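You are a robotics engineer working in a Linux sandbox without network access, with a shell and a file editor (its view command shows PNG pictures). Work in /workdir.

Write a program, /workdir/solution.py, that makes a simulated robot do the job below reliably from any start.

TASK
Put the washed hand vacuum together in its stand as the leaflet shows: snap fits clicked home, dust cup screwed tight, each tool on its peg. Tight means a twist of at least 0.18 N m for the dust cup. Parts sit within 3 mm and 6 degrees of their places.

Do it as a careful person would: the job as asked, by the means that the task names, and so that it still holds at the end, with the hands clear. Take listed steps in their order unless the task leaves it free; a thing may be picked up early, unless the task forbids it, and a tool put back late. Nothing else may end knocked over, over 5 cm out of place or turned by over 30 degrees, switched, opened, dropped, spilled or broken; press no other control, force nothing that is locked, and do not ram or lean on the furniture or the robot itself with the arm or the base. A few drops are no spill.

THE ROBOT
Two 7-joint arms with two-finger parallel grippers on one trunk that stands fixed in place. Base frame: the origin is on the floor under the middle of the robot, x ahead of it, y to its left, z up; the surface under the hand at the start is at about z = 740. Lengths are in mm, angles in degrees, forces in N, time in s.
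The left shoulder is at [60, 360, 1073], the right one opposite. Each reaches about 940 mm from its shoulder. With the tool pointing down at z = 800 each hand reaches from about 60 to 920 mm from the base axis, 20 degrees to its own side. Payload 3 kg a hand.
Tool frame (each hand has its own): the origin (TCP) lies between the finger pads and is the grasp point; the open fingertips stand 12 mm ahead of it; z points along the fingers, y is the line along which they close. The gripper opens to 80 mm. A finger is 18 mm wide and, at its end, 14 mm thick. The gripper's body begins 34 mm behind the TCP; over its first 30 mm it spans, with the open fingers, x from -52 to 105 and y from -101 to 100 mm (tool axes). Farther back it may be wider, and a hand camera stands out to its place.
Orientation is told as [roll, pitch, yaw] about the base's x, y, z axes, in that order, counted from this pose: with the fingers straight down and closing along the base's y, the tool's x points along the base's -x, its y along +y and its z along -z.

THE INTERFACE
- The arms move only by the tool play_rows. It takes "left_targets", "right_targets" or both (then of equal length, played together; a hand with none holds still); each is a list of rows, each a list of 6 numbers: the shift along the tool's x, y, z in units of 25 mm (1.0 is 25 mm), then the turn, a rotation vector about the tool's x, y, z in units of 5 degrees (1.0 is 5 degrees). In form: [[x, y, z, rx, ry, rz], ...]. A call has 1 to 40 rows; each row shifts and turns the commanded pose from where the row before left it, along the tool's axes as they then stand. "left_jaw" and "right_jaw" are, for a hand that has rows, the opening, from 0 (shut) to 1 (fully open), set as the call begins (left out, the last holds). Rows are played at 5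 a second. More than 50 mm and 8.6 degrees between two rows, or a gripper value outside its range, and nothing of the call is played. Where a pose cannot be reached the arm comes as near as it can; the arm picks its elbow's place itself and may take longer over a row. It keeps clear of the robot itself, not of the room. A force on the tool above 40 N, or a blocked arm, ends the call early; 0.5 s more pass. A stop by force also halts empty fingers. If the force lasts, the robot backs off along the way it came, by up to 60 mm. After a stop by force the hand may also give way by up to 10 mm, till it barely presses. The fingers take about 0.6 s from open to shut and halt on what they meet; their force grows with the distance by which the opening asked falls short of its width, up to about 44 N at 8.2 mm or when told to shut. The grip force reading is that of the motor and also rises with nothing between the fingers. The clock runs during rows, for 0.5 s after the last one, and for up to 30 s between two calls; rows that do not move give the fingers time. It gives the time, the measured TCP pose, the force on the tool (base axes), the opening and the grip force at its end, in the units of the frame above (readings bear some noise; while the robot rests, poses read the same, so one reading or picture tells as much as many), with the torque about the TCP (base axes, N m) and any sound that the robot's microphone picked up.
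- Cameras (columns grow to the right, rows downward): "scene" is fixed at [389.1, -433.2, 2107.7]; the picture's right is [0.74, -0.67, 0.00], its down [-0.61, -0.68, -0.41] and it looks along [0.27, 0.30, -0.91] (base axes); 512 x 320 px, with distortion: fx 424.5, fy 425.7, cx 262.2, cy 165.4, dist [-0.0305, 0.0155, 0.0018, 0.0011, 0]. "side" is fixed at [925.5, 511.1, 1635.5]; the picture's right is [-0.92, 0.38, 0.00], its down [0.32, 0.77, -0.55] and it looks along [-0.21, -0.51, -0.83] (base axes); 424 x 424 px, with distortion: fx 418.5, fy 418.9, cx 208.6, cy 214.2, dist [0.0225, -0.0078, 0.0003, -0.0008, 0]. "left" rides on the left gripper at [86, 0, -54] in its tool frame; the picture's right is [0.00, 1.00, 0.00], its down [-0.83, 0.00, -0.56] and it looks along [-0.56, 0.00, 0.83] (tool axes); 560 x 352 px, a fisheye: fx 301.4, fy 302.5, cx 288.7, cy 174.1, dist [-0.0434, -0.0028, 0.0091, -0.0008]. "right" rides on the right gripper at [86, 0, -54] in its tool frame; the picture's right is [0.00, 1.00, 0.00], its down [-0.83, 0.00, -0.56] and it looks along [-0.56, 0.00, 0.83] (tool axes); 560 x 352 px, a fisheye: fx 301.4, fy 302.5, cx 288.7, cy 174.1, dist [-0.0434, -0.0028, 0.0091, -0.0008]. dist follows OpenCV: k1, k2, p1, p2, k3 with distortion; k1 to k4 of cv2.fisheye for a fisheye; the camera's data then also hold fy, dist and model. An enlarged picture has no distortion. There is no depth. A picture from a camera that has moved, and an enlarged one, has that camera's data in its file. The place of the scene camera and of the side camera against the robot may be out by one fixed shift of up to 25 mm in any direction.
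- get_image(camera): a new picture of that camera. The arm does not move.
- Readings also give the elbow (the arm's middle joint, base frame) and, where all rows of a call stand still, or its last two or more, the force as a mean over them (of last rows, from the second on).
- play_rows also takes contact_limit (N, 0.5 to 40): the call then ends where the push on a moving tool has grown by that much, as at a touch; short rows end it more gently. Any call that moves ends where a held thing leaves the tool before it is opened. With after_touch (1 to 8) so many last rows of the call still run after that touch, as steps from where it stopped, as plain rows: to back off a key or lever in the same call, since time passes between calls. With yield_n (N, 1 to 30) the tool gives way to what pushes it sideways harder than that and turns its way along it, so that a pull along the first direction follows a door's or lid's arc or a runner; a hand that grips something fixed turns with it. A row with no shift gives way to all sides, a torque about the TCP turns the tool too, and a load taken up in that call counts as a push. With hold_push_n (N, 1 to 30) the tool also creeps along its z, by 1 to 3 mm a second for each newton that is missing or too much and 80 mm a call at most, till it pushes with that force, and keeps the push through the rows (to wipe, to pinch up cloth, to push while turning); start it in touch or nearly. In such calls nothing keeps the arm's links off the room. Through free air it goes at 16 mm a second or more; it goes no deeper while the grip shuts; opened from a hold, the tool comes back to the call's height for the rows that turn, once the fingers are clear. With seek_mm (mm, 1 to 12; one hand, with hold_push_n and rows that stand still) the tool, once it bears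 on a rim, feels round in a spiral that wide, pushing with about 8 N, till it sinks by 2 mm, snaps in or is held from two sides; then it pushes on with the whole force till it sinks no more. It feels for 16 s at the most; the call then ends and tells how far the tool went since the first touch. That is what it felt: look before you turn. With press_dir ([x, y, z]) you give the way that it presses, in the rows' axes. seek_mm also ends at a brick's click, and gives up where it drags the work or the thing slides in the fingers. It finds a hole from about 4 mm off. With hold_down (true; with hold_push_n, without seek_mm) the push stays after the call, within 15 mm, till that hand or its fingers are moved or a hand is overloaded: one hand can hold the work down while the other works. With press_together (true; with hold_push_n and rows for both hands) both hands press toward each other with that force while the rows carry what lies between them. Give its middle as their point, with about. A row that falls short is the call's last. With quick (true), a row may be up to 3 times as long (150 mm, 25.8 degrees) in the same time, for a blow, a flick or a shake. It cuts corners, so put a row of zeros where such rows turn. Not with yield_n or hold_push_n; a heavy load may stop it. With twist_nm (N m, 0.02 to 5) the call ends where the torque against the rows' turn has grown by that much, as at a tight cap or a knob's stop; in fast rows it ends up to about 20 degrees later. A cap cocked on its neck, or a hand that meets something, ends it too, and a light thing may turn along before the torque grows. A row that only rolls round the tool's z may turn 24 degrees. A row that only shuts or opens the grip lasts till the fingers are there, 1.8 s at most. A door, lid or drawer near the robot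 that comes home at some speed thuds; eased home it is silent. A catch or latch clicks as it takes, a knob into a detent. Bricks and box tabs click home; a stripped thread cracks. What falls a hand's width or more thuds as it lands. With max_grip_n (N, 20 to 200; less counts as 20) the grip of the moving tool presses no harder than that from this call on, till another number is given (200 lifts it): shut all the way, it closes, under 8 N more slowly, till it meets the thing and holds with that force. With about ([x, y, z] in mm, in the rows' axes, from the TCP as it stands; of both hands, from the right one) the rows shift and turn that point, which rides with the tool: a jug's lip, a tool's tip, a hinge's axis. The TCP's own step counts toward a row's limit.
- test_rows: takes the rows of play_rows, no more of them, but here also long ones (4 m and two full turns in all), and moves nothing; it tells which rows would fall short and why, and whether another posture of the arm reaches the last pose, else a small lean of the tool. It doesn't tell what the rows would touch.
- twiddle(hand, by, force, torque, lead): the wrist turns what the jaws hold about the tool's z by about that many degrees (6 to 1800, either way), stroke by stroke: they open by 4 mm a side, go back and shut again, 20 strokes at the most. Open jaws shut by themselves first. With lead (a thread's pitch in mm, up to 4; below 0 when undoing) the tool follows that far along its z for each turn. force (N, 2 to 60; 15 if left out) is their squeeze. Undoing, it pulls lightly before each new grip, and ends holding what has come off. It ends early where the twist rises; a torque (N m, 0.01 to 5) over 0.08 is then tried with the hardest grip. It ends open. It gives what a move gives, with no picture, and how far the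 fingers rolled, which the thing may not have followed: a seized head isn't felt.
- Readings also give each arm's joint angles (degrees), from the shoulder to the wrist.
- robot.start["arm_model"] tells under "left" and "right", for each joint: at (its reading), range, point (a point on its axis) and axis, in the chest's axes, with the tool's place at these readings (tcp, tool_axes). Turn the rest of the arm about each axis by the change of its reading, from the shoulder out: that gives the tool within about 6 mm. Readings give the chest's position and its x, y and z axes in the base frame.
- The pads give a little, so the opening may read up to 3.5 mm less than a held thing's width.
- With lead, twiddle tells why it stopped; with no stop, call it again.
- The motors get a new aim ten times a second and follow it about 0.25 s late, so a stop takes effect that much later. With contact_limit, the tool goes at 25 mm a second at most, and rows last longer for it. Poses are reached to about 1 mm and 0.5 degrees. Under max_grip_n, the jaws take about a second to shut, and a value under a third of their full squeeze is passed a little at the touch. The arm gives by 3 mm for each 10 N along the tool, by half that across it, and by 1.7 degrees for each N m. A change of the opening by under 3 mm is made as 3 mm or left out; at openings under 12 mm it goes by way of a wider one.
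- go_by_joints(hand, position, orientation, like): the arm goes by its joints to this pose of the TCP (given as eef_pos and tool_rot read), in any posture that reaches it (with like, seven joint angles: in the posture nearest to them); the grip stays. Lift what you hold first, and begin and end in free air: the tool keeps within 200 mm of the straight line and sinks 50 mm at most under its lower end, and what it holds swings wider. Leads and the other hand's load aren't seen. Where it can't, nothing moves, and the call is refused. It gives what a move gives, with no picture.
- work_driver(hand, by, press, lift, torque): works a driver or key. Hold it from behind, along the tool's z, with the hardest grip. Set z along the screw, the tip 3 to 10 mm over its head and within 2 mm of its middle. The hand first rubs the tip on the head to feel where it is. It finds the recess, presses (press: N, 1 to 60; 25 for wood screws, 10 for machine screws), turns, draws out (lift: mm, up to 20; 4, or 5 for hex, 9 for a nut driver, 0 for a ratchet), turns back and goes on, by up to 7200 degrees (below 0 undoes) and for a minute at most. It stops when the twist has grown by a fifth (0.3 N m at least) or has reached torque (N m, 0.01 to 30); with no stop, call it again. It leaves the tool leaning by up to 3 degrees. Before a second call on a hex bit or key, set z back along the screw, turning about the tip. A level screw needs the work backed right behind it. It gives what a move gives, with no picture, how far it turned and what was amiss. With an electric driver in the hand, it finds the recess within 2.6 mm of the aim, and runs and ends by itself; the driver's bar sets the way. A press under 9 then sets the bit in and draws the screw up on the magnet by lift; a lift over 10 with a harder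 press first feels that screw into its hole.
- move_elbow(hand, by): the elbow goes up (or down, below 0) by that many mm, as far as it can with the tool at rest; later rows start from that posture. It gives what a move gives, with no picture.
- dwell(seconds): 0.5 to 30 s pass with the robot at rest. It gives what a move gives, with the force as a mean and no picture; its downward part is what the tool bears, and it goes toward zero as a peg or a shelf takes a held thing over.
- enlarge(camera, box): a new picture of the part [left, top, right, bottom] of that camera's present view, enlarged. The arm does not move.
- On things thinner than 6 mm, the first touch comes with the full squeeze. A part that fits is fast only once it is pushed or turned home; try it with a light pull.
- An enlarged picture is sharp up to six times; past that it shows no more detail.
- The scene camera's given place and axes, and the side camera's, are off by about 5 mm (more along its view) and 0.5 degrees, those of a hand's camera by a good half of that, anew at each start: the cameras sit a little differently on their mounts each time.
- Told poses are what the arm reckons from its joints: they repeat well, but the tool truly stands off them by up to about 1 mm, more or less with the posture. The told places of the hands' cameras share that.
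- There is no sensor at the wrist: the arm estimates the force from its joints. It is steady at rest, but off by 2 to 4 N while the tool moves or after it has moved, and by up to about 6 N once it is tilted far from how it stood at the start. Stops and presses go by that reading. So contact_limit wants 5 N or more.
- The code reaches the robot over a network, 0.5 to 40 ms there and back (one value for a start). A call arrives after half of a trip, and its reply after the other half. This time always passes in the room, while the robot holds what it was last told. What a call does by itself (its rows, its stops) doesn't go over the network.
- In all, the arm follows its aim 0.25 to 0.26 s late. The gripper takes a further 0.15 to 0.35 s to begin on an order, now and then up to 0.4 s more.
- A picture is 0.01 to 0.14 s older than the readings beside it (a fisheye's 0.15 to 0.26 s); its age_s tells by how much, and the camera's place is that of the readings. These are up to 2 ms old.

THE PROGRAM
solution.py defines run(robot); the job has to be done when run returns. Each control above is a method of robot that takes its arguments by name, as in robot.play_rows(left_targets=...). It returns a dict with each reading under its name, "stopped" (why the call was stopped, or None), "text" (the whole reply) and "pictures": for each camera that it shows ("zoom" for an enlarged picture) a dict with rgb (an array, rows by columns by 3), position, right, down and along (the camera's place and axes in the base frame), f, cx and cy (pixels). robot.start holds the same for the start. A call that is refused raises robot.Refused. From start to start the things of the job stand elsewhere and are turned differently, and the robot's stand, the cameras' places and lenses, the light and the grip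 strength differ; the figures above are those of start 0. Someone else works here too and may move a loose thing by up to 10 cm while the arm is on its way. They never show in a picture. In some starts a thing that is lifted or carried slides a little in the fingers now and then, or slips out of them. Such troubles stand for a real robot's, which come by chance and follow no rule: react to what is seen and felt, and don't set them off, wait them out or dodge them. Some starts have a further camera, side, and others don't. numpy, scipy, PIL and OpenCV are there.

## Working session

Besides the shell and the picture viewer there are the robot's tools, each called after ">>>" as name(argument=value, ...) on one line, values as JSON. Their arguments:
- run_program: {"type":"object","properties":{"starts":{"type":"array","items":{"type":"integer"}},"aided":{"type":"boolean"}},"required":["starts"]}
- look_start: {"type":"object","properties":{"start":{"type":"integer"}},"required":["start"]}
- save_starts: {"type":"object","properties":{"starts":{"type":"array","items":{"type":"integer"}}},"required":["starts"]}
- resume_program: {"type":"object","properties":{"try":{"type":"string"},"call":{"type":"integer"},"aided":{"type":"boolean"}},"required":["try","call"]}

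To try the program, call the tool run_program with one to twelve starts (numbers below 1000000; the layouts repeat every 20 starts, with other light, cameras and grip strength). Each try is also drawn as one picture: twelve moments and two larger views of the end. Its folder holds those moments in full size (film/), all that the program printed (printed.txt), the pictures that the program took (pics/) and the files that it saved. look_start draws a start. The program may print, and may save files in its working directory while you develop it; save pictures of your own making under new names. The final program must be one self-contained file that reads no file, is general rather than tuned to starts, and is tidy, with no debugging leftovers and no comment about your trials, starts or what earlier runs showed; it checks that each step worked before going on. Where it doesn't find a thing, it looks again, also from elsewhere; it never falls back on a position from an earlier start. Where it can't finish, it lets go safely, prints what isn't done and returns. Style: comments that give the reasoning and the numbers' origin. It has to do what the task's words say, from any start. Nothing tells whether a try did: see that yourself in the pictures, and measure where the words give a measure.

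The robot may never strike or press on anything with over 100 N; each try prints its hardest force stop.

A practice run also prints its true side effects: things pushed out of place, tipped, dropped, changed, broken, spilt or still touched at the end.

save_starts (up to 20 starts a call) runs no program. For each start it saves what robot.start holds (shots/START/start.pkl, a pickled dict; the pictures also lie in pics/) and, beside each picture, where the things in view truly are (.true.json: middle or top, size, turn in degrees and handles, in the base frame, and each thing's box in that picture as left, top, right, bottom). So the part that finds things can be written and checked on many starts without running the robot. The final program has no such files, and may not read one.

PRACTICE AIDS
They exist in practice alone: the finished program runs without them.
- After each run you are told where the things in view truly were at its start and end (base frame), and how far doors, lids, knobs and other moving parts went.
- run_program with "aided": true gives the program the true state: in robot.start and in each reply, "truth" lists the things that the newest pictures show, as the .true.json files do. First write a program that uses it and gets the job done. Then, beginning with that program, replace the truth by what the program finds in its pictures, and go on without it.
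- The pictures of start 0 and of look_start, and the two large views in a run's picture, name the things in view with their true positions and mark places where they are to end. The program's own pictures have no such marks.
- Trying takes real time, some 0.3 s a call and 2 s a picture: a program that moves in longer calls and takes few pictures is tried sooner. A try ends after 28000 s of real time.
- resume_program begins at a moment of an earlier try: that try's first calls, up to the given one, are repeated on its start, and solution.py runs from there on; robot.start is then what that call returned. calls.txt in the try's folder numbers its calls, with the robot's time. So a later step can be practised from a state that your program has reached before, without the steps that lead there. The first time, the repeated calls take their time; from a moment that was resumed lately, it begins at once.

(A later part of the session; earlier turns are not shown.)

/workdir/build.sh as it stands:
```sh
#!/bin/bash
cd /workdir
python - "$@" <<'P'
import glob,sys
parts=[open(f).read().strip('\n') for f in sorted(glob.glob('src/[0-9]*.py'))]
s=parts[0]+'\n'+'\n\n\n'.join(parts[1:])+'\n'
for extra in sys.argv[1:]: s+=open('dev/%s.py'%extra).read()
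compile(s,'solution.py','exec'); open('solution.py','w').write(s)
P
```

```bash
cd /workdir && cat src/30_views.py dev/debug.py
```

```text
# ======================================================================================
# Pictures, and fitting shapes to their edges
# ======================================================================================

SIGHT = 410.0       # farther off, a pixel of a plain view covers well over a millimetre, and the view is slanted
# The share of its edges that a thing must show in an enlarged view. Most parts show 0.55 to 0.9, and chance
# edges give up to 0.35. The soft parts have few and strong edges; the stand has many faint ones.
SEEN = defaultdict(lambda: 0.45, ring=0.55, foam=0.55, stand=0.3)


class Thing:
    def __init__(self, name, T, squeeze=0):
        self.name, self.shape, self.T = name, oval(name, squeeze) if squeeze else SHAPES[name], T

    @property
    def centre(self):
        return apply(self.T, self.shape.middle)

    @property
    def axis(self):
        return self.T[:3, 2]

    @property
    def skin(self):
        return apply(self.T, self.shape.skin)

    @property
    def foot(self):
        return apply(self.T, self.shape.edge_at)[:, 2].min()

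    def distance(self, points):
        return self.shape.distance(apply(inverse(self.T), points))


class Mount:
    """What is learnt about a hand camera."""

    def __init__(self):
        self.T = np.eye(4)      # how far it truly sits off its told place
        self.whites = []        # how the table has looked in its pictures


class View:
    """A picture from a hand camera, with the pose and the opening of that hand."""

    def __init__(self, picture, mount, tool, opening):
        self.picture, self.mount, self.tool, self.opening = picture, mount, tool, opening
        u, _, v = np.linalg.svd(np.c_[picture["right"], picture["down"], picture["along"]])
        self.told = pose(u @ v, picture["position"])
        self.rgb = np.asarray(picture["rgb"])
        self.kept = {}

    @property
    def T(self):
        return self.told @ self.mount.T

    @property
    def eye(self):
        return self.T[:3, 3]

    def pixels(self, points):
        p = self.picture
        x, y, z = np.moveaxis(apply(inverse(self.T).astype(points.dtype), points), -1, 0)
        if p.get("model") == "fisheye":
            r = np.hypot(x, y) + 1e-6
            theta = np.minimum(np.arctan2(r, z), 1.4)
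            k, t2 = [float(v) for v in p["dist"]], theta * theta
            s = theta * (1 + t2 * (k[0] + t2 * (k[1] + t2 * (k[2] + t2 * k[3])))) / r
        else:
            s = 1 / np.maximum(z, 1e-3)
        return np.stack([p["f"] * x * s + p["cx"], p.get("fy", p["f"]) * y * s + p["cy"]], -1)

    def within(self, uv, border=3):
        rows, cols = self.rgb.shape[:2]
        u, v = uv[..., 0], uv[..., 1]
        return (u > border) & (u < cols - 1 - border) & (v > border) & (v < rows - 1 - border)

    def behind_hand(self, points):
        """Which points the hand's own fingers and body hide, with 1.5 mm to spare."""
        back = inverse(self.tool)
        eye = apply(back, self.eye)
        ray = apply(back, points) - eye
        ray[np.abs(ray) < 1e-6] = 1e-6
        hidden = np.zeros(len(points), bool)
        for low, high in np.concatenate([finger_boxes(self.opening), BODY_BOXES[:1]]):
            a, b = (low - 1.5 - eye) / ray, (high + 1.5 - eye) / ray
            enter, leave = np.minimum(a, b).max(1), np.maximum(a, b).min(1)
            hidden |= (enter < leave) & (enter < 1) & (leave > 0)
        return hidden

    def shows(self, points, others=()):
        seen = self.within(self.pixels(points)) & ~self.behind_hand(points)
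        for other in others:
            back = inverse(other.T)
            seen[seen] = ~other.shape.blocks(apply(back, points[seen]), apply(back, self.eye))
        return seen

    def tones(self, blur):
        """The picture on a scale that lifts the dark tones, so that black parts keep their edges."""
        if blur not in self.kept:
            self.kept[blur] = cv2.GaussianBlur(100 * np.log(self.rgb.astype(np.float32) + 40), (0, 0), blur)
        return self.kept[blur]

    def paints(self):
        """For each pixel, how well (0 to 1) it matches each paint."""
        if "paints" not in self.kept:
            red, green, blue = np.moveaxis(np.log(cv2.GaussianBlur(self.rgb.astype(np.float32), (0, 0), 1) + 10), 2, 0)
            cues = np.dstack([(red + green + blue) / 3, red - green, blue - green])
            if self.picture.get("model") == "fisheye":      # an enlarged view may show no table; it goes by the plain ones
                spots = np.dstack(np.meshgrid(*(np.arange(*span, 15.0) for span in WORK_AREA), TABLE_Z)).reshape(-1, 3)
                u, v = self.pixels(spots[self.shows(spots)]).astype(int).T
                # The table is what isn't wood-coloured, and of that the brighter part.
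                table = cues[v, u][cues[v, u, 1] - cues[v, u, 2] < 0.35]
                self.mount.whites.append(np.median(table[table[:, 0] >= np.percentile(table[:, 0], 40)], 0))
                cues -= self.mount.whites[-1]
            else:
                cues -= np.median(self.mount.whites, 0)
            self.kept["paints"] = np.dstack([
                np.exp(-0.5 * np.sum(((cues - np.float32(look)) / np.float32([light, hue, hue])) ** 2, 2))
                for *look, light, hue in PAINTS.values()])
        return self.kept["paints"]

    def edges_near(self, points, tangents, reach):
        """Looks across each model edge, `reach` mm to either side.

        Gives the direction in space in which it looked, and for 31 places along it the offset in mm
        and the strength (0 to 1) of the picture edge there.
        """
        uv = self.pixels(points)
        slopes = np.stack([self.pixels(points + 0.1 * e) - uv for e in np.eye(3)], 1) / 0.1
        along = unit(np.einsum("nk,nkj->nj", tangents, slopes))
        across = along[:, ::-1] * (1, -1)
        direction = np.einsum("nkj,nj->nk", slopes, across)
        scale = np.maximum(np.linalg.norm(direction, axis=1), 1e-3)         # pixels per mm
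        step = max(0.5, reach * np.median(scale) / 15)
        blur = 1.0 if step < 1.4 else 2.0 if step < 2.8 else 4.0
        places = np.arange(-17, 18) * step
        profile = 0
        for aside in (-2.0, 0.0, 2.0):
            at = (uv[:, None] + places[:, None] * across[:, None] + aside * along[:, None]).astype(np.float32)
            profile = profile + cv2.remap(self.tones(blur), at[..., 0], at[..., 1], cv2.INTER_LINEAR,
                                          borderMode=cv2.BORDER_REPLICATE) / 3
        contrast = np.sqrt(np.mean((profile[:, 2:] - profile[:, :-2]) ** 2, 2)) / (2 * step) * 2.5 * math.hypot(blur, 1)
        left, middle, right = contrast[:, :-2], contrast[:, 1:-1], contrast[:, 2:]
        peak = (middle > left) & (middle >= right)
        fine = 0.5 * (left - right) / np.minimum(left + right - 2 * middle, -1e-6)
        offset = (places[2:-2] + np.clip(fine, -0.5, 0.5) * step) / scale[:, None]
        # A step of 8 on this scale is 8 % in brightness: plain to see, and well above the grain.
        return unit(direction), offset, np.where(peak, middle ** 2 / (middle ** 2 + 8.0 ** 2), 0)


def visible_edges(thing, view, others=()):
    index = thing.shape.edges_seen_from(apply(inverse(thing.T), view.eye))
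    others = [o for o in others if o is not thing]
    return index[view.shows(apply(thing.T, thing.shape.edge_at[index]), others)]


def fit(things, views, slack, others=(), reaches=(3.0, 1.5, 0.8), mounts=(), axes=np.eye(3)):
    """Moves the things till their edges lie on those of the pictures.

    slack gives for each thing how far its pose may be out (mm along the three axes, then degrees
    about them). The places of the cameras in `mounts` are fitted too. Returns for each thing the
    share of its visible edge points that found an edge within half of the last reach.
    """
    spread = np.concatenate([np.asarray(s, float) * (1, 1, 1, *[math.radians(1)] * 3) for s in slack]
                            + [MOUNT_SLACK] * len(mounts))
    moved = np.zeros(len(spread))
    found = [0.0] * len(things)
    for reach in reaches:
        blocks = []
        for (k, thing), view in itertools.product(enumerate(things), views):
            if np.linalg.norm(thing.centre - view.eye) > SIGHT + thing.shape.bound:
                continue
            index = visible_edges(thing, view, [*things, *others])
            if len(index) < 10:
                continue
            points = apply(thing.T, thing.shape.edge_at[index])
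            direction, offset, strength = view.edges_near(points, thing.shape.tangent[index] @ thing.T[:3, :3].T, reach)
            slope = np.zeros((len(index), len(spread) // 6, 6))
            slope[:, k] = np.c_[direction @ axes, np.cross(points - thing.centre, direction) @ axes]
            if view.mount in mounts:
                own = view.T[:3, :3]
                slope[:, len(things) + mounts.index(view.mount)] = -np.c_[
                    direction @ own, np.cross(points - view.eye, direction) @ own]
            blocks.append((slope.reshape(len(index), -1) * spread, offset, strength, np.full(len(index), k)))
        if not blocks:
            break
        slope, offset, strength, owner = (np.concatenate(column) for column in zip(*blocks))
        step = np.zeros(len(spread))        # in units of the slack, so that the prior is the identity
        for width in reach * np.array([0.6, 0.5, 0.4, 0.33, 0.27, 0.27]):
            miss = offset - (slope @ step)[:, None]
            vote = strength * np.exp(-0.5 * (miss / width) ** 2)
            share = vote / (vote.sum(1, keepdims=True) + 0.1)
            # Neighbouring points err together, so each counts as a measurement good to 1 mm only.
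            weight = share.sum(1)
            step = np.linalg.solve(slope.T @ (slope * weight[:, None]) + np.eye(len(step)),
                                   slope.T @ np.sum(share * offset, 1) - moved)
        moved += step
        miss = offset - (slope @ step)[:, None]
        hit = np.max(strength * np.exp(-0.5 * (2 * miss / reach) ** 2), 1)
        changes = (step * spread).reshape(-1, 6)
        for k, thing in enumerate(things):
            thing.T = about(nudge((changes[k].reshape(2, 3) @ axes.T).ravel()), thing.centre) @ thing.T
            found[k] = hit[owner == k].mean() if np.any(owner == k) else 0.0
        for mount, change in zip(mounts, changes[len(things):]):
            mount.T = mount.T @ nudge(change)
    return found


def refit(thing, views, slack, others=(), axes=np.eye(3)):
    """Fits one thing with a narrow, a middling and a wide search, and keeps what the pictures bear out best.

    A wide search could lock onto a neighbouring edge although the thing is just where it was thought.
    So the farther a result lies beyond the slack, the more edges it has to show.
    """
    others, trials = [o for o in others if o is not thing], []
    for scale, reaches in ((1, (1.5, 0.8, 0.8)), (2, (3, 1.5, 0.8, 0.8)), (5, (9, 5, 2.5, 1.3, 0.8))):
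        trial = copy.copy(thing)
        share, = fit([trial], views, [scale * np.array(slack)], others, reaches, axes=axes)
        move = np.r_[(trial.centre - thing.centre) @ axes, np.degrees(rotvec(trial.T[:3, :3] @ thing.T[:3, :3].T)) @ axes]
        trials.append((share - 0.006 * np.linalg.norm(move / np.maximum(slack, 0.2)), share, trial.T))
    _, share, thing.T = max(trials, key=lambda trial: trial[0])
    return share

# ---- debug ----
import time as _time, traceback as _tb, pickle as _pk
_NAMES={'battery pack':'battery','motor unit':'motor','sealing ring':'ring','pleated filter':'filter','foam sleeve':'foam','mesh strainer':'strainer','dust cup':'cup','nose cone':'cone','extension tube':'tube','crevice nozzle':'crevice','dusting brush':'brush','mattress nozzle':'mattress','vacuum stand':'stand'}
_truth={}; _n=[0,0]; _f=[None]; _job=[None]
def _log(*a):
    if _f[0] is None: _f[0]=open('log.txt','w')
    print(*a,file=_f[0],flush=True)
def _r(v,d=1): return np.round(np.asarray(v,float),d).tolist()
_call=Link.call
def _dcall(self,control,**a):
    _n[0]+=1
    try: r=_call(self,control,**a)
    except Trouble as e: _log(_n[0],control,'REFUSED',e,a); raise
    for t in r.get('truth') or []: _truth[_NAMES.get(t['name'])]=t
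    if 'left_eef_pos' in r:
        h=a.get('hand') or ('left' if 'left_targets' in a else 'right')
        extra=[l for l in r['text'].split('\n') if l.startswith('heard')]
        _log(_n[0],control[:4],h[0],'n%d'%len(a.get(h+'_targets',[])),r[h+'_eef_pos'],_r(r[h+'_tool_rot'],1),'F',r[h+'_wrist_force'],'Tz',r[h+'_torque'][2],'w',r[h+'_gripper_width'],r[h+'_grip_force'],(r['stopped'] or '')[:110],*extra, *([_r(np.array(r[h+'_joint angles'])-a['like'],0)] if 'like' in a and np.abs(np.array(r[h+'_joint angles'])-a['like']).max()>5 else []))
    return r
Link.call=_dcall
_refit=refit
def refit(thing,views,slack,others=(),axes=np.eye(3)):
    T0=thing.T; c0=thing.centre
    share=_refit(thing,views,slack,others,axes); _n[1]+=1
    t=_truth.get(thing.name)
    _log('   fit',_n[1],thing.name,'share %.2f'%share,'at',_r(thing.centre),'tilt %.1f'%angle(thing.axis,Z),'moved',_r(thing.centre-c0),'%.1f deg'%apart(T0,thing.T)[1],*(['| truth',_r(t['centre'],0),t['tilt'],'err',_r(thing.centre-t['centre'])] if t else []))
    v=views[-1]; im=(255*(v.rgb[...,::-1]/255.)**.7).astype(np.uint8).copy()
    for u,w in v.pixels(apply(thing.T,thing.shape.edge_at[visible_edges(thing,v,others)]))[::2]: cv2.circle(im,(int(round(u*16)),int(round(w*16))),12,(0,255,0),-1,cv2.LINE_AA,4)
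    cv2.putText(im,'%d %s %.2f'%(_n[1],thing.name,share),(5,20),0,.7,(0,255,255),2)
    cv2.imwrite('fit%03d.jpg'%_n[1],im)
    _pk.dump((thing.name,T0,thing.T,[(cv2.imencode('.png',v.rgb)[1],{k:x for k,x in v.picture.items() if k!='rgb'},v.mount.T,v.tool,v.opening) for v in views],slack,[(o.name,o.T) for o in others if o is not thing],axes,t),open('fit%03d.pkl'%_n[1],'wb'))
    return share
def _wrap(name):
    f=getattr(Job,name)
    def g(self,*a,**k):
        _job[0]=self
        _log('>>',name,*[x if isinstance(x,str) else x.side for x in a if isinstance(x,(str,Arm))],*['%s cost %.1f rise %d %d grasp %s'%(x.name,x.cost,x.source.rise,x.target.rise,_r(np.r_[x.grasp.T[:3,3],x.grasp.T[:3,2]],2)) for x in a if isinstance(x,Move)],'cpu %.0f'%_time.process_time())
        try: r=f(self,*a,**k)
        except Trouble as e: _log('!! TROUBLE in',name,e); raise
        if isinstance(r,(bool,np.bool_)): _log('<<',name,r)
        if name=='survey':
            for n,t in self.bench.things.items(): _log('   map',n,_r(t.centre),round(angle(t.axis,Z)),*([_r(t.centre-_truth[n]['centre'])] if n in _truth else []))
        if name in('survey','install','screw_cup'):
            _pk.dump((_n[0],{k:(t.name,t.T) for k,t in self.bench.things.items()},self.bench.seated,[a.mount.T for a in self.arms],(self.tight,self.bench.screwed,self.link.sounds)),open('state%04d.pkl'%_n[0],'wb'))
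        return r
    setattr(Job,name,g)
for _m in 'survey check_ends check_seated search secure take put_down insert press tamp install screw_cup recover'.split(): _wrap(_m)
```

```bash
cd /workdir && ./build.sh debug chaos && cat src/70_planner.py
```

```text
# ======================================================================================
# Planning grasps and paths
# ======================================================================================

# T: the tool in the part's frame. width: of the part between the pads.
Grasp = namedtuple("Grasp", "cost T width")
# Where a hand takes or leaves a part: the part's pose, how far above it the hand arrives, and in what posture.
Station = namedtuple("Station", "cost part rise posture")
Move = namedtuple("Move", "cost name to_seat arm grasp source target")

EASY_POSTURE = np.array([0, 25, 0, 100, 0, 55, 0.0])        # elbow up, hand down over the table
# Starts for the search of postures: the forearm rolled either way, the hand rolled either way.
SEEDS = np.array([EASY_POSTURE + (0, 0, 0, 0, forearm, 0, hand) for forearm in (0, -115, 115) for hand in (-135, -30, 70)])
SECOND_GRIP = 2.0       # what it costs to set a part down and take it anew; an easy move costs under 1, an awkward one 4
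STROKE = 90             # degrees that the cup is turned with one grip; a longer stroke would magnify a miss of its axis
RING_DROP = 10.0        # the ring is let go this far up the neck, where the fingertips are still above the motor's body


def grasp_at(name, lean, height, closing=0, shallow=0):
    """Pinches the part at that height, the hand leaning from its axis; above zero, the camera is on the side of its top."""
    T = shift(0, 0, height) @ turn(Z, closing) @ shift(shallow * np.sign(lean), 0, 0) @ turn(Y, lean) @ DOWN @ shift(0, 0, -PAD)
    x, y, z = apply(inverse(T), SHAPES[name].edge_at).T
    width = 2 * np.abs(y[(np.abs(x) < 9) & (z > -6.5) & (z < 12)]).max(initial=0)
    return Grasp(0.5 * (min(abs(lean), 180 - abs(lean)) / 45) ** 1.5 + shallow / 5, T, width)


@functools.lru_cache(maxsize=None)
def grasps_for(name):
    """The grasps that suit a part, cheapest first: straight along its axis is best."""
    shape, grasps = SHAPES[name], []
    for rank, pinch in enumerate(PARTS[name].pinches):
        height, *more = np.atleast_1d(pinch)
        width = min(grasp_at(name, lean, height, *more).width for lean in (0, 180))
        for lean in (0, -10, 10) if name == "ring" else range(-90, 91, 10) if name == "foam" else range(-170, 181, 10):
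            # A leaning pad reaches lower with its corner, so it is lifted till it is off any shoulder there.
            lifted = (grasp_at(name, lean, height + lift, *more) for lift in range(7))
            grasp = next((g for g in lifted if g.width < width + 1.5), grasp_at(name, lean, height, *more))
            behind_pads = box_balls([BODY_BOXES[0], *finger_boxes(grasp.width - 4)[[1, 2, 4, 5]]], 4, 0)
            if shape.distance(apply(grasp.T, behind_pads[:, :3] + 3 * Z)).min() > 0:
                grasps.append(grasp._replace(cost=grasp.cost + (2.0 if name == "ring" else 0.2) * rank))
    if 30 < shape.height < 70:      # by its two ends, for when it has rolled up against something
        grasps.append(Grasp(3, shift(shape.middle) @ turn(Y, -90) @ turn(Z, 90) @ shift(0, 0, -PAD), shape.height))
        grasps.append(grasps[-1]._replace(T=grasps[-1].T @ turn(Z, 180)))
    return sorted(grasps, key=lambda grasp: grasp.cost)


def posture_cost(chain, joints):
    """Postures near a joint's limit, or with the arm stretched, leave no room for corrections."""
    spare = np.minimum(joints - chain.low, chain.high - joints)
    return (np.sum(np.maximum(1 - spare / 25, 0) ** 2, 1) + np.maximum((60 - joints[:, 3]) / 22, 0) ** 2
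            + 0.1 * np.sum(((joints - EASY_POSTURE) / 90) ** 2, 1))


def postures_for(chain, goals, seeds=SEEDS):
    """The best posture for each goal, and its cost (infinite if out of reach)."""
    joints, reached = chain.solve(np.repeat(goals, len(seeds), 0), np.tile(seeds, (len(goals), 1)), 25, margin=8)
    cost = np.where(reached & (joints[:, 3] > 35), posture_cost(chain, joints), np.inf).reshape(len(goals), -1)
    return joints.reshape(len(goals), -1, 7)[np.arange(len(goals)), cost.argmin(1)], cost.min(1)


class Planner:
    RISES = np.array([0, 12, 28, 48, 72, 100, 130, 165, 200])       # heights at which the way down is checked

    def __init__(self, bench, arms):
        self.bench, self.arms = bench, arms
        self.failed = []        # grasps that have led to trouble: others are tried before them

    def stations(self, name, parts, grasp, opening, least_rise=0, arms=None, steepest=95, skip=None):
        """Of these poses of a part, the best for each arm to come straight down on with this grasp.

        Gives a dict from arm to Station, without the arms that can't do it.
        """
        tools = parts @ grasp.T
        tilt = np.degrees(np.arccos(np.clip(-tools[:, 2, 2], -1, 1)))
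        hand, skip, fits = hand_balls(round(opening)), skip or (name,), tilt <= steepest
        if fits.any():
            fits[fits] = self.bench.clearance(placed(hand, tools[fits]), skip) > 0
        if not fits.any():
            return {}
        parts, tools, tilt, balls = parts[fits], tools[fits], tilt[fits], placed(hand, tools[fits])
        room = np.array([self.bench.clearance(balls + (0, 0, rise, 0), skip) for rise in self.RISES])
        lowest = np.minimum((balls[..., 2] - balls[..., 3]).min(1), Thing(name, parts[0]).foot)
        # The hand arrives above all loose parts, and with room to spare for the swing of a move by the joints.
        free = (lowest + self.RISES[:, None] > OVERHEAD) & (self.RISES[:, None] >= least_rise) & (room > 12)
        level = free.argmax(0)
        room = np.where(free.any(0), np.minimum.accumulate(room)[level, np.arange(len(level))], -1)
        cost = 2 * np.maximum(1 - room / 8, 0) ** 2 + 0.3 * (tilt / 45) ** 2 + np.where(room > 0, 0, np.inf)
        hovers = tools.copy()
        hovers[:, 2, 3] += self.RISES[level]
        best = {}
        for arm in arms or self.arms:
            low, strain = postures_for(arm.chain, tools)
            high, reached = arm.chain.solve(hovers, low, margin=8)
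            links = np.concatenate([arm.chain.link_balls(low), arm.chain.link_balls(high)], 1)
            good = reached & (np.abs(high - low).max(1) < 45) & (high[:, 3] > 35) & (self.bench.clearance(links) > 0)
            total = np.where(good, cost + (strain + posture_cost(arm.chain, high)) / 2, np.inf)
            k = total.argmin()
            if total[k] < np.inf:
                best[arm] = Station(total[k], parts[k], self.RISES[level[k]], high[k])
        return best

    @staticmethod
    def alike(name, T, any_heading=False):
        """The poses of a part that can't be told from T (or, where it is to stand free, any heading)."""
        degrees = np.arange(0, 360, 15 if SHAPES[name].round or any_heading and T[2, 2] > 0.99 else 180)
        if SHAPES[name].round and abs(T[2, 2]) < 0.85:       # a lying part can be taken from above only
            degrees = heading(T[2]) + np.add.outer((0, 180), (0, -4, 4, -8, 8, -14, 14, -22, 22)).ravel()
        poses = np.array([T @ turn(Z, d) for d in degrees])
        if name in SOFT and T[2, 2] < 0.5:
            poses = np.concatenate([poses, poses @ about(turn(X, 180), SHAPES[name].middle)])
        return poses

    def move(self, name, source, target, to_seat, worst=np.inf):
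        """The cheapest way for one hand to take the part at `source` and leave it at `target`, or None."""
        best = None
        sources, targets = self.alike(name, source), self.alike(name, target, not to_seat)
        for grasp in grasps_for(name):
            if grasp.cost + 0.5 > min(worst, best.cost if best else np.inf):
                break
            if (targets @ grasp.T)[:, 2, 2].min() > 0.1:      # the hand would end up pointing upward
                continue
            takes = self.stations(name, sources, grasp, grasp.width + 10, 48, steepest=72)
            leaves = takes and self.stations(name, targets, grasp, grasp.width + 7,
                                             PARTS[name].travel + 22 if to_seat else 28, list(takes))
            for arm, leave in leaves.items():
                cost = grasp.cost + takes[arm].cost + leave.cost + 0.7 * sum(grasp is g for g in self.failed)
                if cost < min(worst, best.cost if best else np.inf):
                    best = Move(cost, name, to_seat, arm, grasp, takes[arm], leave)
        return best

    def stand_up(self, name, T, spots, worst=np.inf):
        """The move that stands a part on the first of the spots that can be got at, or None."""
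        return next(filter(None, (self.move(name, T, shift(spot), False, worst) for spot in spots)), None)

    def onward(self, name, T, worst=np.inf):
        """The move from T to the seat, or else to a free place where the part stands and can be taken anew; or None."""
        bench = self.bench
        seat = raised(bench.seat(name), RING_DROP if name == "ring" else 0)
        direct = self.move(name, T, seat, True, worst)
        # A second grip is worth it only if the direct move is a poor one.
        limit = (direct.cost if direct else worst) - SECOND_GRIP
        spots = (spot for spot in bench.free_spots(name, SHAPES[name].radius)[:4] if self.move(name, shift(spot), seat, True, limit))
        halt = self.stand_up(name, T, spots, limit) if limit > 2.5 else None
        return halt._replace(cost=halt.cost + SECOND_GRIP) if halt else direct

    def lay_down(self, name):
        """The move that lays a part on a free place, pointing so that it can be taken on from there; or None.

        That is for parts that lie where no leaning hand gets at them, or that stand on their heads:
        no hand can turn those over in one go.
        """
        shape, best = SHAPES[name], None
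        sides = sorted((rest for rest in shape.rests() if abs(rest[2, 2]) < 0.7), key=lambda rest: apply(rest, shape.middle)[2])
        for side, spot in itertools.product(sides, self.bench.free_spots(name, shape.bound)[:3]):
            for degrees in range(0, 360, 45):
                halt, worst = shift(spot) @ turn(Z, degrees) @ side, best.cost if best else np.inf
                there = self.move(name, self.bench.things[name].T, halt, False, worst - 1)
                onward = there and self.onward(name, halt, worst - there.cost)
                if onward:
                    best = there._replace(cost=there.cost + onward.cost)
            if best:
                break
        return best

    def first_move(self, name):
        """The next move on a part's way to its seat."""
        bench, part = self.bench, self.bench.things[name]
        move = self.onward(name, part.T) or self.lay_down(name)
        # Perhaps a neighbour is in the way: the nearest that can be moved is set aside, well clear of the vacuum.
        for other in sorted((bench.things[n] for n in bench.loose()), key=lambda other: other.distance(part.skin).min()):
            if not move and other.name not in (name, "ring") and other.distance(part.skin).min() < 70:
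                spots = [spot for spot in bench.free_spots(other.name, other.shape.radius) if np.linalg.norm(spot - part.centre) > 130]
                spots.sort(key=lambda spot: np.linalg.norm(spot - bench.seat("battery")[:3, 3]) < 200)
                move = self.stand_up(other.name, other.T, spots[:8]) or self.lay_down(other.name)
        if not move:
            raise Trouble(f"no hand can get at the {name}")
        return move

    def viewpoint(self, thing, end_on=False):
        """From where a hand's camera has a near, free, new view of a thing, or of one of its ends: (arm, pose, posture)."""
        others, back = self.bench.others(thing), inverse(thing.T)
        # The hand points down and stands back, so that the thing is seen 35 degrees from the vertical, past the fingers.
        tools = np.array([shift(*thing.centre[:2], z) @ turn(Z, yaw) @ DOWN
                          @ shift(0.7 * (z - CAMERA[2] - thing.centre[2]) - CAMERA[0], 0, 0)
                          for z in max(thing.skin[:, 2].max() + 50, 920) + np.array([0, 55, 110]) for yaw in range(0, 360, 20)])
        tools = tools[self.bench.clearance(placed(hand_balls(80), tools)) > 15]
        cost = []
        for eye in tools[:, :3, :3] @ CAMERA + tools[:, :3, 3]:
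            points = apply(thing.T, thing.shape.skin[thing.shape.skin_seen_from(apply(back, eye))[:60]])
            hidden = np.any([np.zeros(len(points)), *(o.shape.blocks(*(apply(inverse(o.T), p) for p in (points, eye)))
                                                      for o in others)], 0).mean()
            stale = sum(max(1 - np.linalg.norm(eye - used) / 120, 0) for name, used in self.bench.used_eyes if name == thing.name)
            cost.append(8 * hidden + 2 * stale + np.linalg.norm(eye - thing.centre) / 100
                        - 8 * end_on * abs(unit(eye - thing.centre) @ thing.axis))
        choices = []
        for arm in self.arms if len(tools) else ():
            postures, strain = postures_for(arm.chain, tools, SEEDS[:3])
            total = np.where(self.bench.clearance(arm.chain.link_balls(postures)) > 0, strain + cost, np.inf) \
                + np.linalg.norm(arm.T[:3, 3] - thing.centre) / 300
            choices.append((total.min(), arm, tools[total.argmin()], postures[total.argmin()]))
        if not any(choice[0] < np.inf for choice in choices):
            raise Trouble(f"no camera can get near the {thing.name}")
        return min(choices, key=lambda choice: choice[0])[1:]

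    def screwing(self):
        """Who holds the motor from the side and who turns the cup from above: (arm, grasp, station) for each."""
        hold, twist = grasp_at("motor", 86, 14), grasp_at("cup", 0, 50)
        motors, cups = (self.alike(name, self.bench.things[name].T) for name in ("motor", "cup"))
        plans = []
        for holder, turner in itertools.permutations(self.arms):
            # The turner's stroke begins at one heading of the cup and ends some headings before it.
            tools = cups @ twist.T
            first, first_cost = postures_for(turner.chain, tools, SEEDS[:3])
            ends = np.roll(tools, STROKE // 15, 0)
            last, reached = turner.chain.solve(ends, first + STROKE * np.eye(7)[6] * (turner.chain.axis[6] @ turner.chain.tool[:3, 2]))
            strain = np.where(reached, first_cost + posture_cost(turner.chain, last), np.inf)
            k = strain.argmin()
            turning = strain[k] < np.inf and self.stations("cup", cups[k:k + 1], twist, twist.width + 8, 48, [turner]).get(turner)
            if not turning:
                continue
            swept = np.concatenate([*turner.chain.link_balls(np.array([first[k], last[k], turning.posture])),
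                                    *placed(WRIST_BALLS, tools[k:k + 1])])
            for motor in motors:
                holding = self.stations("motor", motor[None], hold, hold.width + 12, 48, [holder], skip=("motor", "ring")).get(holder)
                if holding:
                    low, _ = holder.chain.solve((motor @ hold.T)[None], holding.posture)
                    room = gaps(holder.chain.link_balls(low)[0], swept).min()
                    if room > 0:
                        plans.append((holding.cost + strain[k] / 2 + max(1 - room / 60, 0),
                                      (holder, hold, holding), (turner, twist, turning)))
        if not plans:
            raise Trouble("the two hands can't both get at the vacuum")
        return min(plans, key=lambda plan: plan[0])[1:]

    def path(self, arm, goal, posture):
        """Postures to pass on a free way to the goal: straight in the joints if that is clear, else round about."""
        start, balls = arm.joints, arm.balls()
        other = next(a for a in self.arms if a is not arm)
        beside = np.concatenate([other.chain.link_balls(other.joints[None])[0], placed(other.balls()[::12], other.T[None])[0]])

        def clear(a, b):
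            joints = np.linspace(a, b, math.ceil(np.abs(b - a).max() / 2.5) + 2)
            tools = arm.chain.forward(joints)[0]
            hand, links = placed(balls, tools), arm.chain.link_balls(joints)
            both = np.concatenate([hand[:, ::12], links], 1)
            room = np.min([self.bench.clearance(np.concatenate([hand, links], 1)), gaps(both, beside).min((1, 2)) - 10,
                           (hand[..., 2] - hand[..., 3]).min(1) - OVERHEAD + 15,
                           (hand[..., 0] - hand[..., 3]).min(1) - 230], 0)       # the trunk is behind that
            # The way may be no tighter than its two ends, and keeps 25 mm of room where it is far from both.
            far = [np.linalg.norm(tools[:, :3, 3] - T[:3, 3], axis=1) for T in (arm.T, goal)]
            wanted = np.minimum(25, np.minimum(*(np.minimum(end_room, 10) - 5 + mm / 8
                                                 for end_room, mm in zip(ends or (room[0], room[-1]), far))))
            return np.all(room > wanted), (room[0], room[-1])

        ends = None
        straight, ends = clear(start, posture)
        if straight:
            return [start, posture]
        ways = [[start, EASY_POSTURE + (0, -25, 0, 15, 0, 10, (start[6] + posture[6]) / 2), posture]]
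        for height in (930, 980, 1030, 1080, 1130):
            ups, reached = arm.chain.solve(np.array([raised(T, max(height - T[2, 3], 0)) for T in (arm.T, goal)]),
                                           np.array([start, posture]))
            if reached.all():
                ways += [[start, ups[0], posture], [start, ups[1], posture], [start, *ups, posture],
                         [start, ups[0], ways[0][1], ups[1], posture]]
        random = np.random.default_rng(0)
        ways += [[start, np.clip((start + posture) / 2 + random.normal((0, -15, 0, 0, 0, 0, 0), 25),
                                 arm.chain.low + 10, arm.chain.high - 10), posture] for _ in range(80)]
        for way in sorted(ways, key=lambda way: np.linalg.norm(np.diff(way, axis=0) * (2, 2, 2, 2, 1, 1, 0.5), axis=1).sum()):
            if all(clear(a, b)[0] for a, b in zip(way, way[1:])):
                return way
        raise Trouble(f"no free way for the {arm.side} arm")
```

>>> run_program(starts=[20,35], aided=true)

```text
start 20: the program ran to its end; ended at 2206 s after 1262 calls; force stops 0; side effects: none; picture: runs/037_start20/film.png
truly, at the start (base frame, mm): battery pack middle [825.0, 358.0, 780.0], turned 67.0 degrees; sealing ring middle [761.0, 222.0, 760.0], turned -84.0 degrees; foam sleeve middle [666.0, 312.0, 764.0], turned -84.0 degrees; mesh strainer middle [664.0, 200.0, 768.0], turned -160.0 degrees; extension tube middle [819.0, -249.0, 796.0], turned -167.0 degrees; crevice nozzle middle [785.0, -319.0, 788.0], turned -13.0 degrees; dusting brush middle [717.0, -256.0, 772.0], turned 91.0 degrees; mattress nozzle middle [891.0, -448.0, 769.0], turned -29.0 degrees; motor unit middle [728.0, 305.0, 770.0], turned 150.0 degrees;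 pleated filter middle [830.0, 263.0, 758.0], turned -5.0 degrees; dust cup middle [846.0, -307.0, 771.0], turned 98.0 degrees; nose cone middle [652.0, -302.0, 765.0], turned -91.0 degrees; vacuum stand middle [778.0, -30.0, 763.0], turned -90.0 degrees; vacuum parts tray middle [756.0, 271.0, 751.0], turned -84.0 degrees; nozzle tray middle [753.0, -330.0, 745.0], turned -90.0 degrees; vacuum leaflet middle [1049.0, -108.0, 873.0], turned -82.0 degrees
truly, at the end (base frame, mm): battery pack middle [778.0, 65.0, 794.0], turned 33.0 degrees; sealing ring middle [778.0, 65.0, 876.0], turned -120.0 degrees; foam sleeve middle [778.0, 65.0, 906.0], turned -120.0 degrees; mesh strainer middle [778.0, 64.0, 911.0], turned 180.0 degrees; extension tube middle [775.0, -206.0, 752.0], turned 93.0 degrees; crevice nozzle middle [778.0, -49.0, 802.0], turned 90.0 degrees; dusting brush middle [778.0, -95.0, 786.0], turned -145.0 degrees; mattress nozzle middle [778.0, -140.0, 789.0], turned -90.0 degrees; motor unit middle [778.0, 65.0, 859.0], turned 124.0 degrees; pleated filter middle [778.0, 65.0, 908.0], turned 74.0 degrees; dust cup middle [778.0, 65.0, 914.0], turned -142.0 degrees; nose cone middle [778.0, 65.0, 960.0], turned 101.0 degrees
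the motor isn't where it was
the strainer slipped out of the fingers
the tube slipped out of the fingers
the cup slipped out of the fingers
the cone slipped out of the fingers
the mattress slipped out of the fingers
the brush slipped out of the fingers
no hand can get at the tube
no hand can get at the tube
no hand can get at the tube
no hand can get at the tube
Not done: the tube isn't in its place

start 35: the program ran to its end; ended at 2365 s after 1374 calls; force stops 0; side effects: none; picture: runs/037_start35/film.png
truly, at the start (base frame, mm): battery pack middle [774.0, 433.0, 780.0], turned -81.0 degrees; sealing ring middle [706.0, 320.0, 760.0], turned -81.0 degrees; foam sleeve middle [648.0, 450.0, 764.0], turned -170.0 degrees; mesh strainer middle [582.0, 396.0, 768.0], turned 59.0 degrees; extension tube middle [642.0, -179.0, 796.0], turned 55.0 degrees; crevice nozzle middle [685.0, -235.0, 788.0], turned 140.0 degrees; dusting brush middle [595.0, -311.0, 772.0], turned -179.0 degrees; mattress nozzle middle [600.0, -254.0, 775.0], turned 118.0 degrees; motor unit middle [713.0, 389.0, 770.0], turned -52.0 degrees; pleated filter middle [797.0, 374.0, 758.0], turned 172.0 degrees; dust cup middle [784.0, -177.0, 782.0], turned -84.0 degrees; nose cone middle [799.0, -249.0, 765.0], turned -148.0 degrees; vacuum stand middle [728.0, 70.0, 763.0], turned -90.0 degrees; nozzle tray middle [705.0, -235.0, 745.0], turned -84.0 degrees; vacuum parts tray middle [698.0, 369.0, 751.0], turned -81.0 degrees; vacuum leaflet middle [993.0, 75.0, 873.0], turned -90.0 degrees
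truly, at the end (base frame, mm): battery pack middle [728.0, 165.0, 794.0], turned -96.0 degrees; sealing ring middle [728.0, 164.0, 876.0], turned -97.0 degrees; foam sleeve middle [728.0, 164.0, 906.0], turned 178.0 degrees; mesh strainer middle [728.0, 164.0, 911.0], turned -1.0 degrees; extension tube middle [728.0, 95.0, 810.0], turned 86.0 degrees; crevice nozzle middle [728.0, 50.0, 802.0], turned 90.0 degrees; dusting brush middle [728.0, 5.0, 786.0], turned -148.0 degrees; mattress nozzle middle [728.0, -40.0, 789.0], turned 90.0 degrees; motor unit middle [728.0, 165.0, 859.0], turned 168.0 degrees; pleated filter middle [728.0, 165.0, 908.0], turned 98.0 degrees; dust cup middle [728.0, 165.0, 914.0], turned -32.0 degrees; nose cone middle [728.0, 165.0, 960.0], turned -119.0 degrees; vacuum parts tray middle [698.0, 369.0, 751.0], turned -81.0 degrees
the motor isn't where it was
the foam isn't where it was
the strainer slipped out of the fingers
the cup slipped out of the fingers
the cone slipped out of the fingers
the mattress slipped out of the fingers
the mattress slipped out of the fingers
the brush slipped out of the fingers
the crevice slipped out of the fingers
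the tube slipped out of the fingers
The vacuum is put together.
```

```bash
cd /workdir && ls runs/037_start20/film | head -20 && ./ev.sh 037_start20 | tail -40
```

```text
00_0s.png
01_45s.png
02_121s.png
03_192s.png
04_310s.png
05_484s.png
06_775s.png
07_958s.png
08_1185s.png
09_1460s.png
10_1800s.png
11_2206s.png
1129 >> secure mattress right
  f148 matt 0.57 e2; f149 matt 0.57 e2; f150 matt 0.56 e2
1133 >> install brush
1134 >> take brush cost 0.1 rise 130 130 grasp [0.0,0.0,46.0,0.0,0.0,-1.0]
  f151 brus 0.89 e1; f152 brus 0.87 e0; f153 brus 0.85 e1; f154 brus 0.86 e1
1148 >> insert right
1153 ## CHAOS drop brush [735.1,-231.0,924.1]
1154 !! TROUBLE in insert the brush slipped out of the fingers
1155 !! TROUBLE in install the brush slipped out of the fingers
1163 >> survey
  f155 brus 0.87 e1; f156 brus 0.90 e1
1229 >> install brush
1230 >> take brush cost 4.1 rise 130 130 grasp [5.2,0.0,43.0,-0.87,0.0,-0.5]
  f157 brus 0.91 e1; f158 brus 0.92 e1; f159 brus 0.91 e1; f160 brus 0.97 e1
1243 >> put_down right
  f161 brus 0.98 e1
1254 >> take brush cost 0.2 rise 130 130 grasp [-1.04,0.0,45.91,0.17,0.0,-0.98]
  f162 brus 0.90 e1; f163 brus 0.86 e0; f164 brus 0.85 e1; f165 brus 0.89 e1
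1269 >> insert right
  f166 brus 0.84 e1; f167 stan 0.52 e1; f168 brus 0.81 e1; f169 stan 0.63 e1
1283 >> secure brush right
  f170 brus 0.87 e1; f171 brus 0.87 e1; f172 brus 0.87 e1
1287 >> install crevice
1288 >> take crevice cost 0.2 rise 130 130 grasp [0.0,0.0,76.0,0.0,0.0,-1.0]
  f173 crev 0.87 e1; f174 crev 0.91 e1; f175 crev 0.86 e1; f176 crev 0.90 e1
1302 >> insert right
  f177 crev 0.81 e1; f178 stan 0.45 e1; f179 crev 0.83 e1; f180 stan 0.54 e1
1318 >> secure crevice right
  f181 crev 0.70 e1; f182 crev 0.69 e1; f183 crev 0.68 e2
1322 >> install tube
1323 !! TROUBLE in install no hand can get at the tube
1332 >> survey
1391 >> install tube
1392 !! TROUBLE in install no hand can get at the tube
1399 >> survey
1458 >> install tube
1459 !! TROUBLE in install no hand can get at the tube
1466 >> survey
1525 >> install tube
1526 !! TROUBLE in install no hand can get at the tube
```

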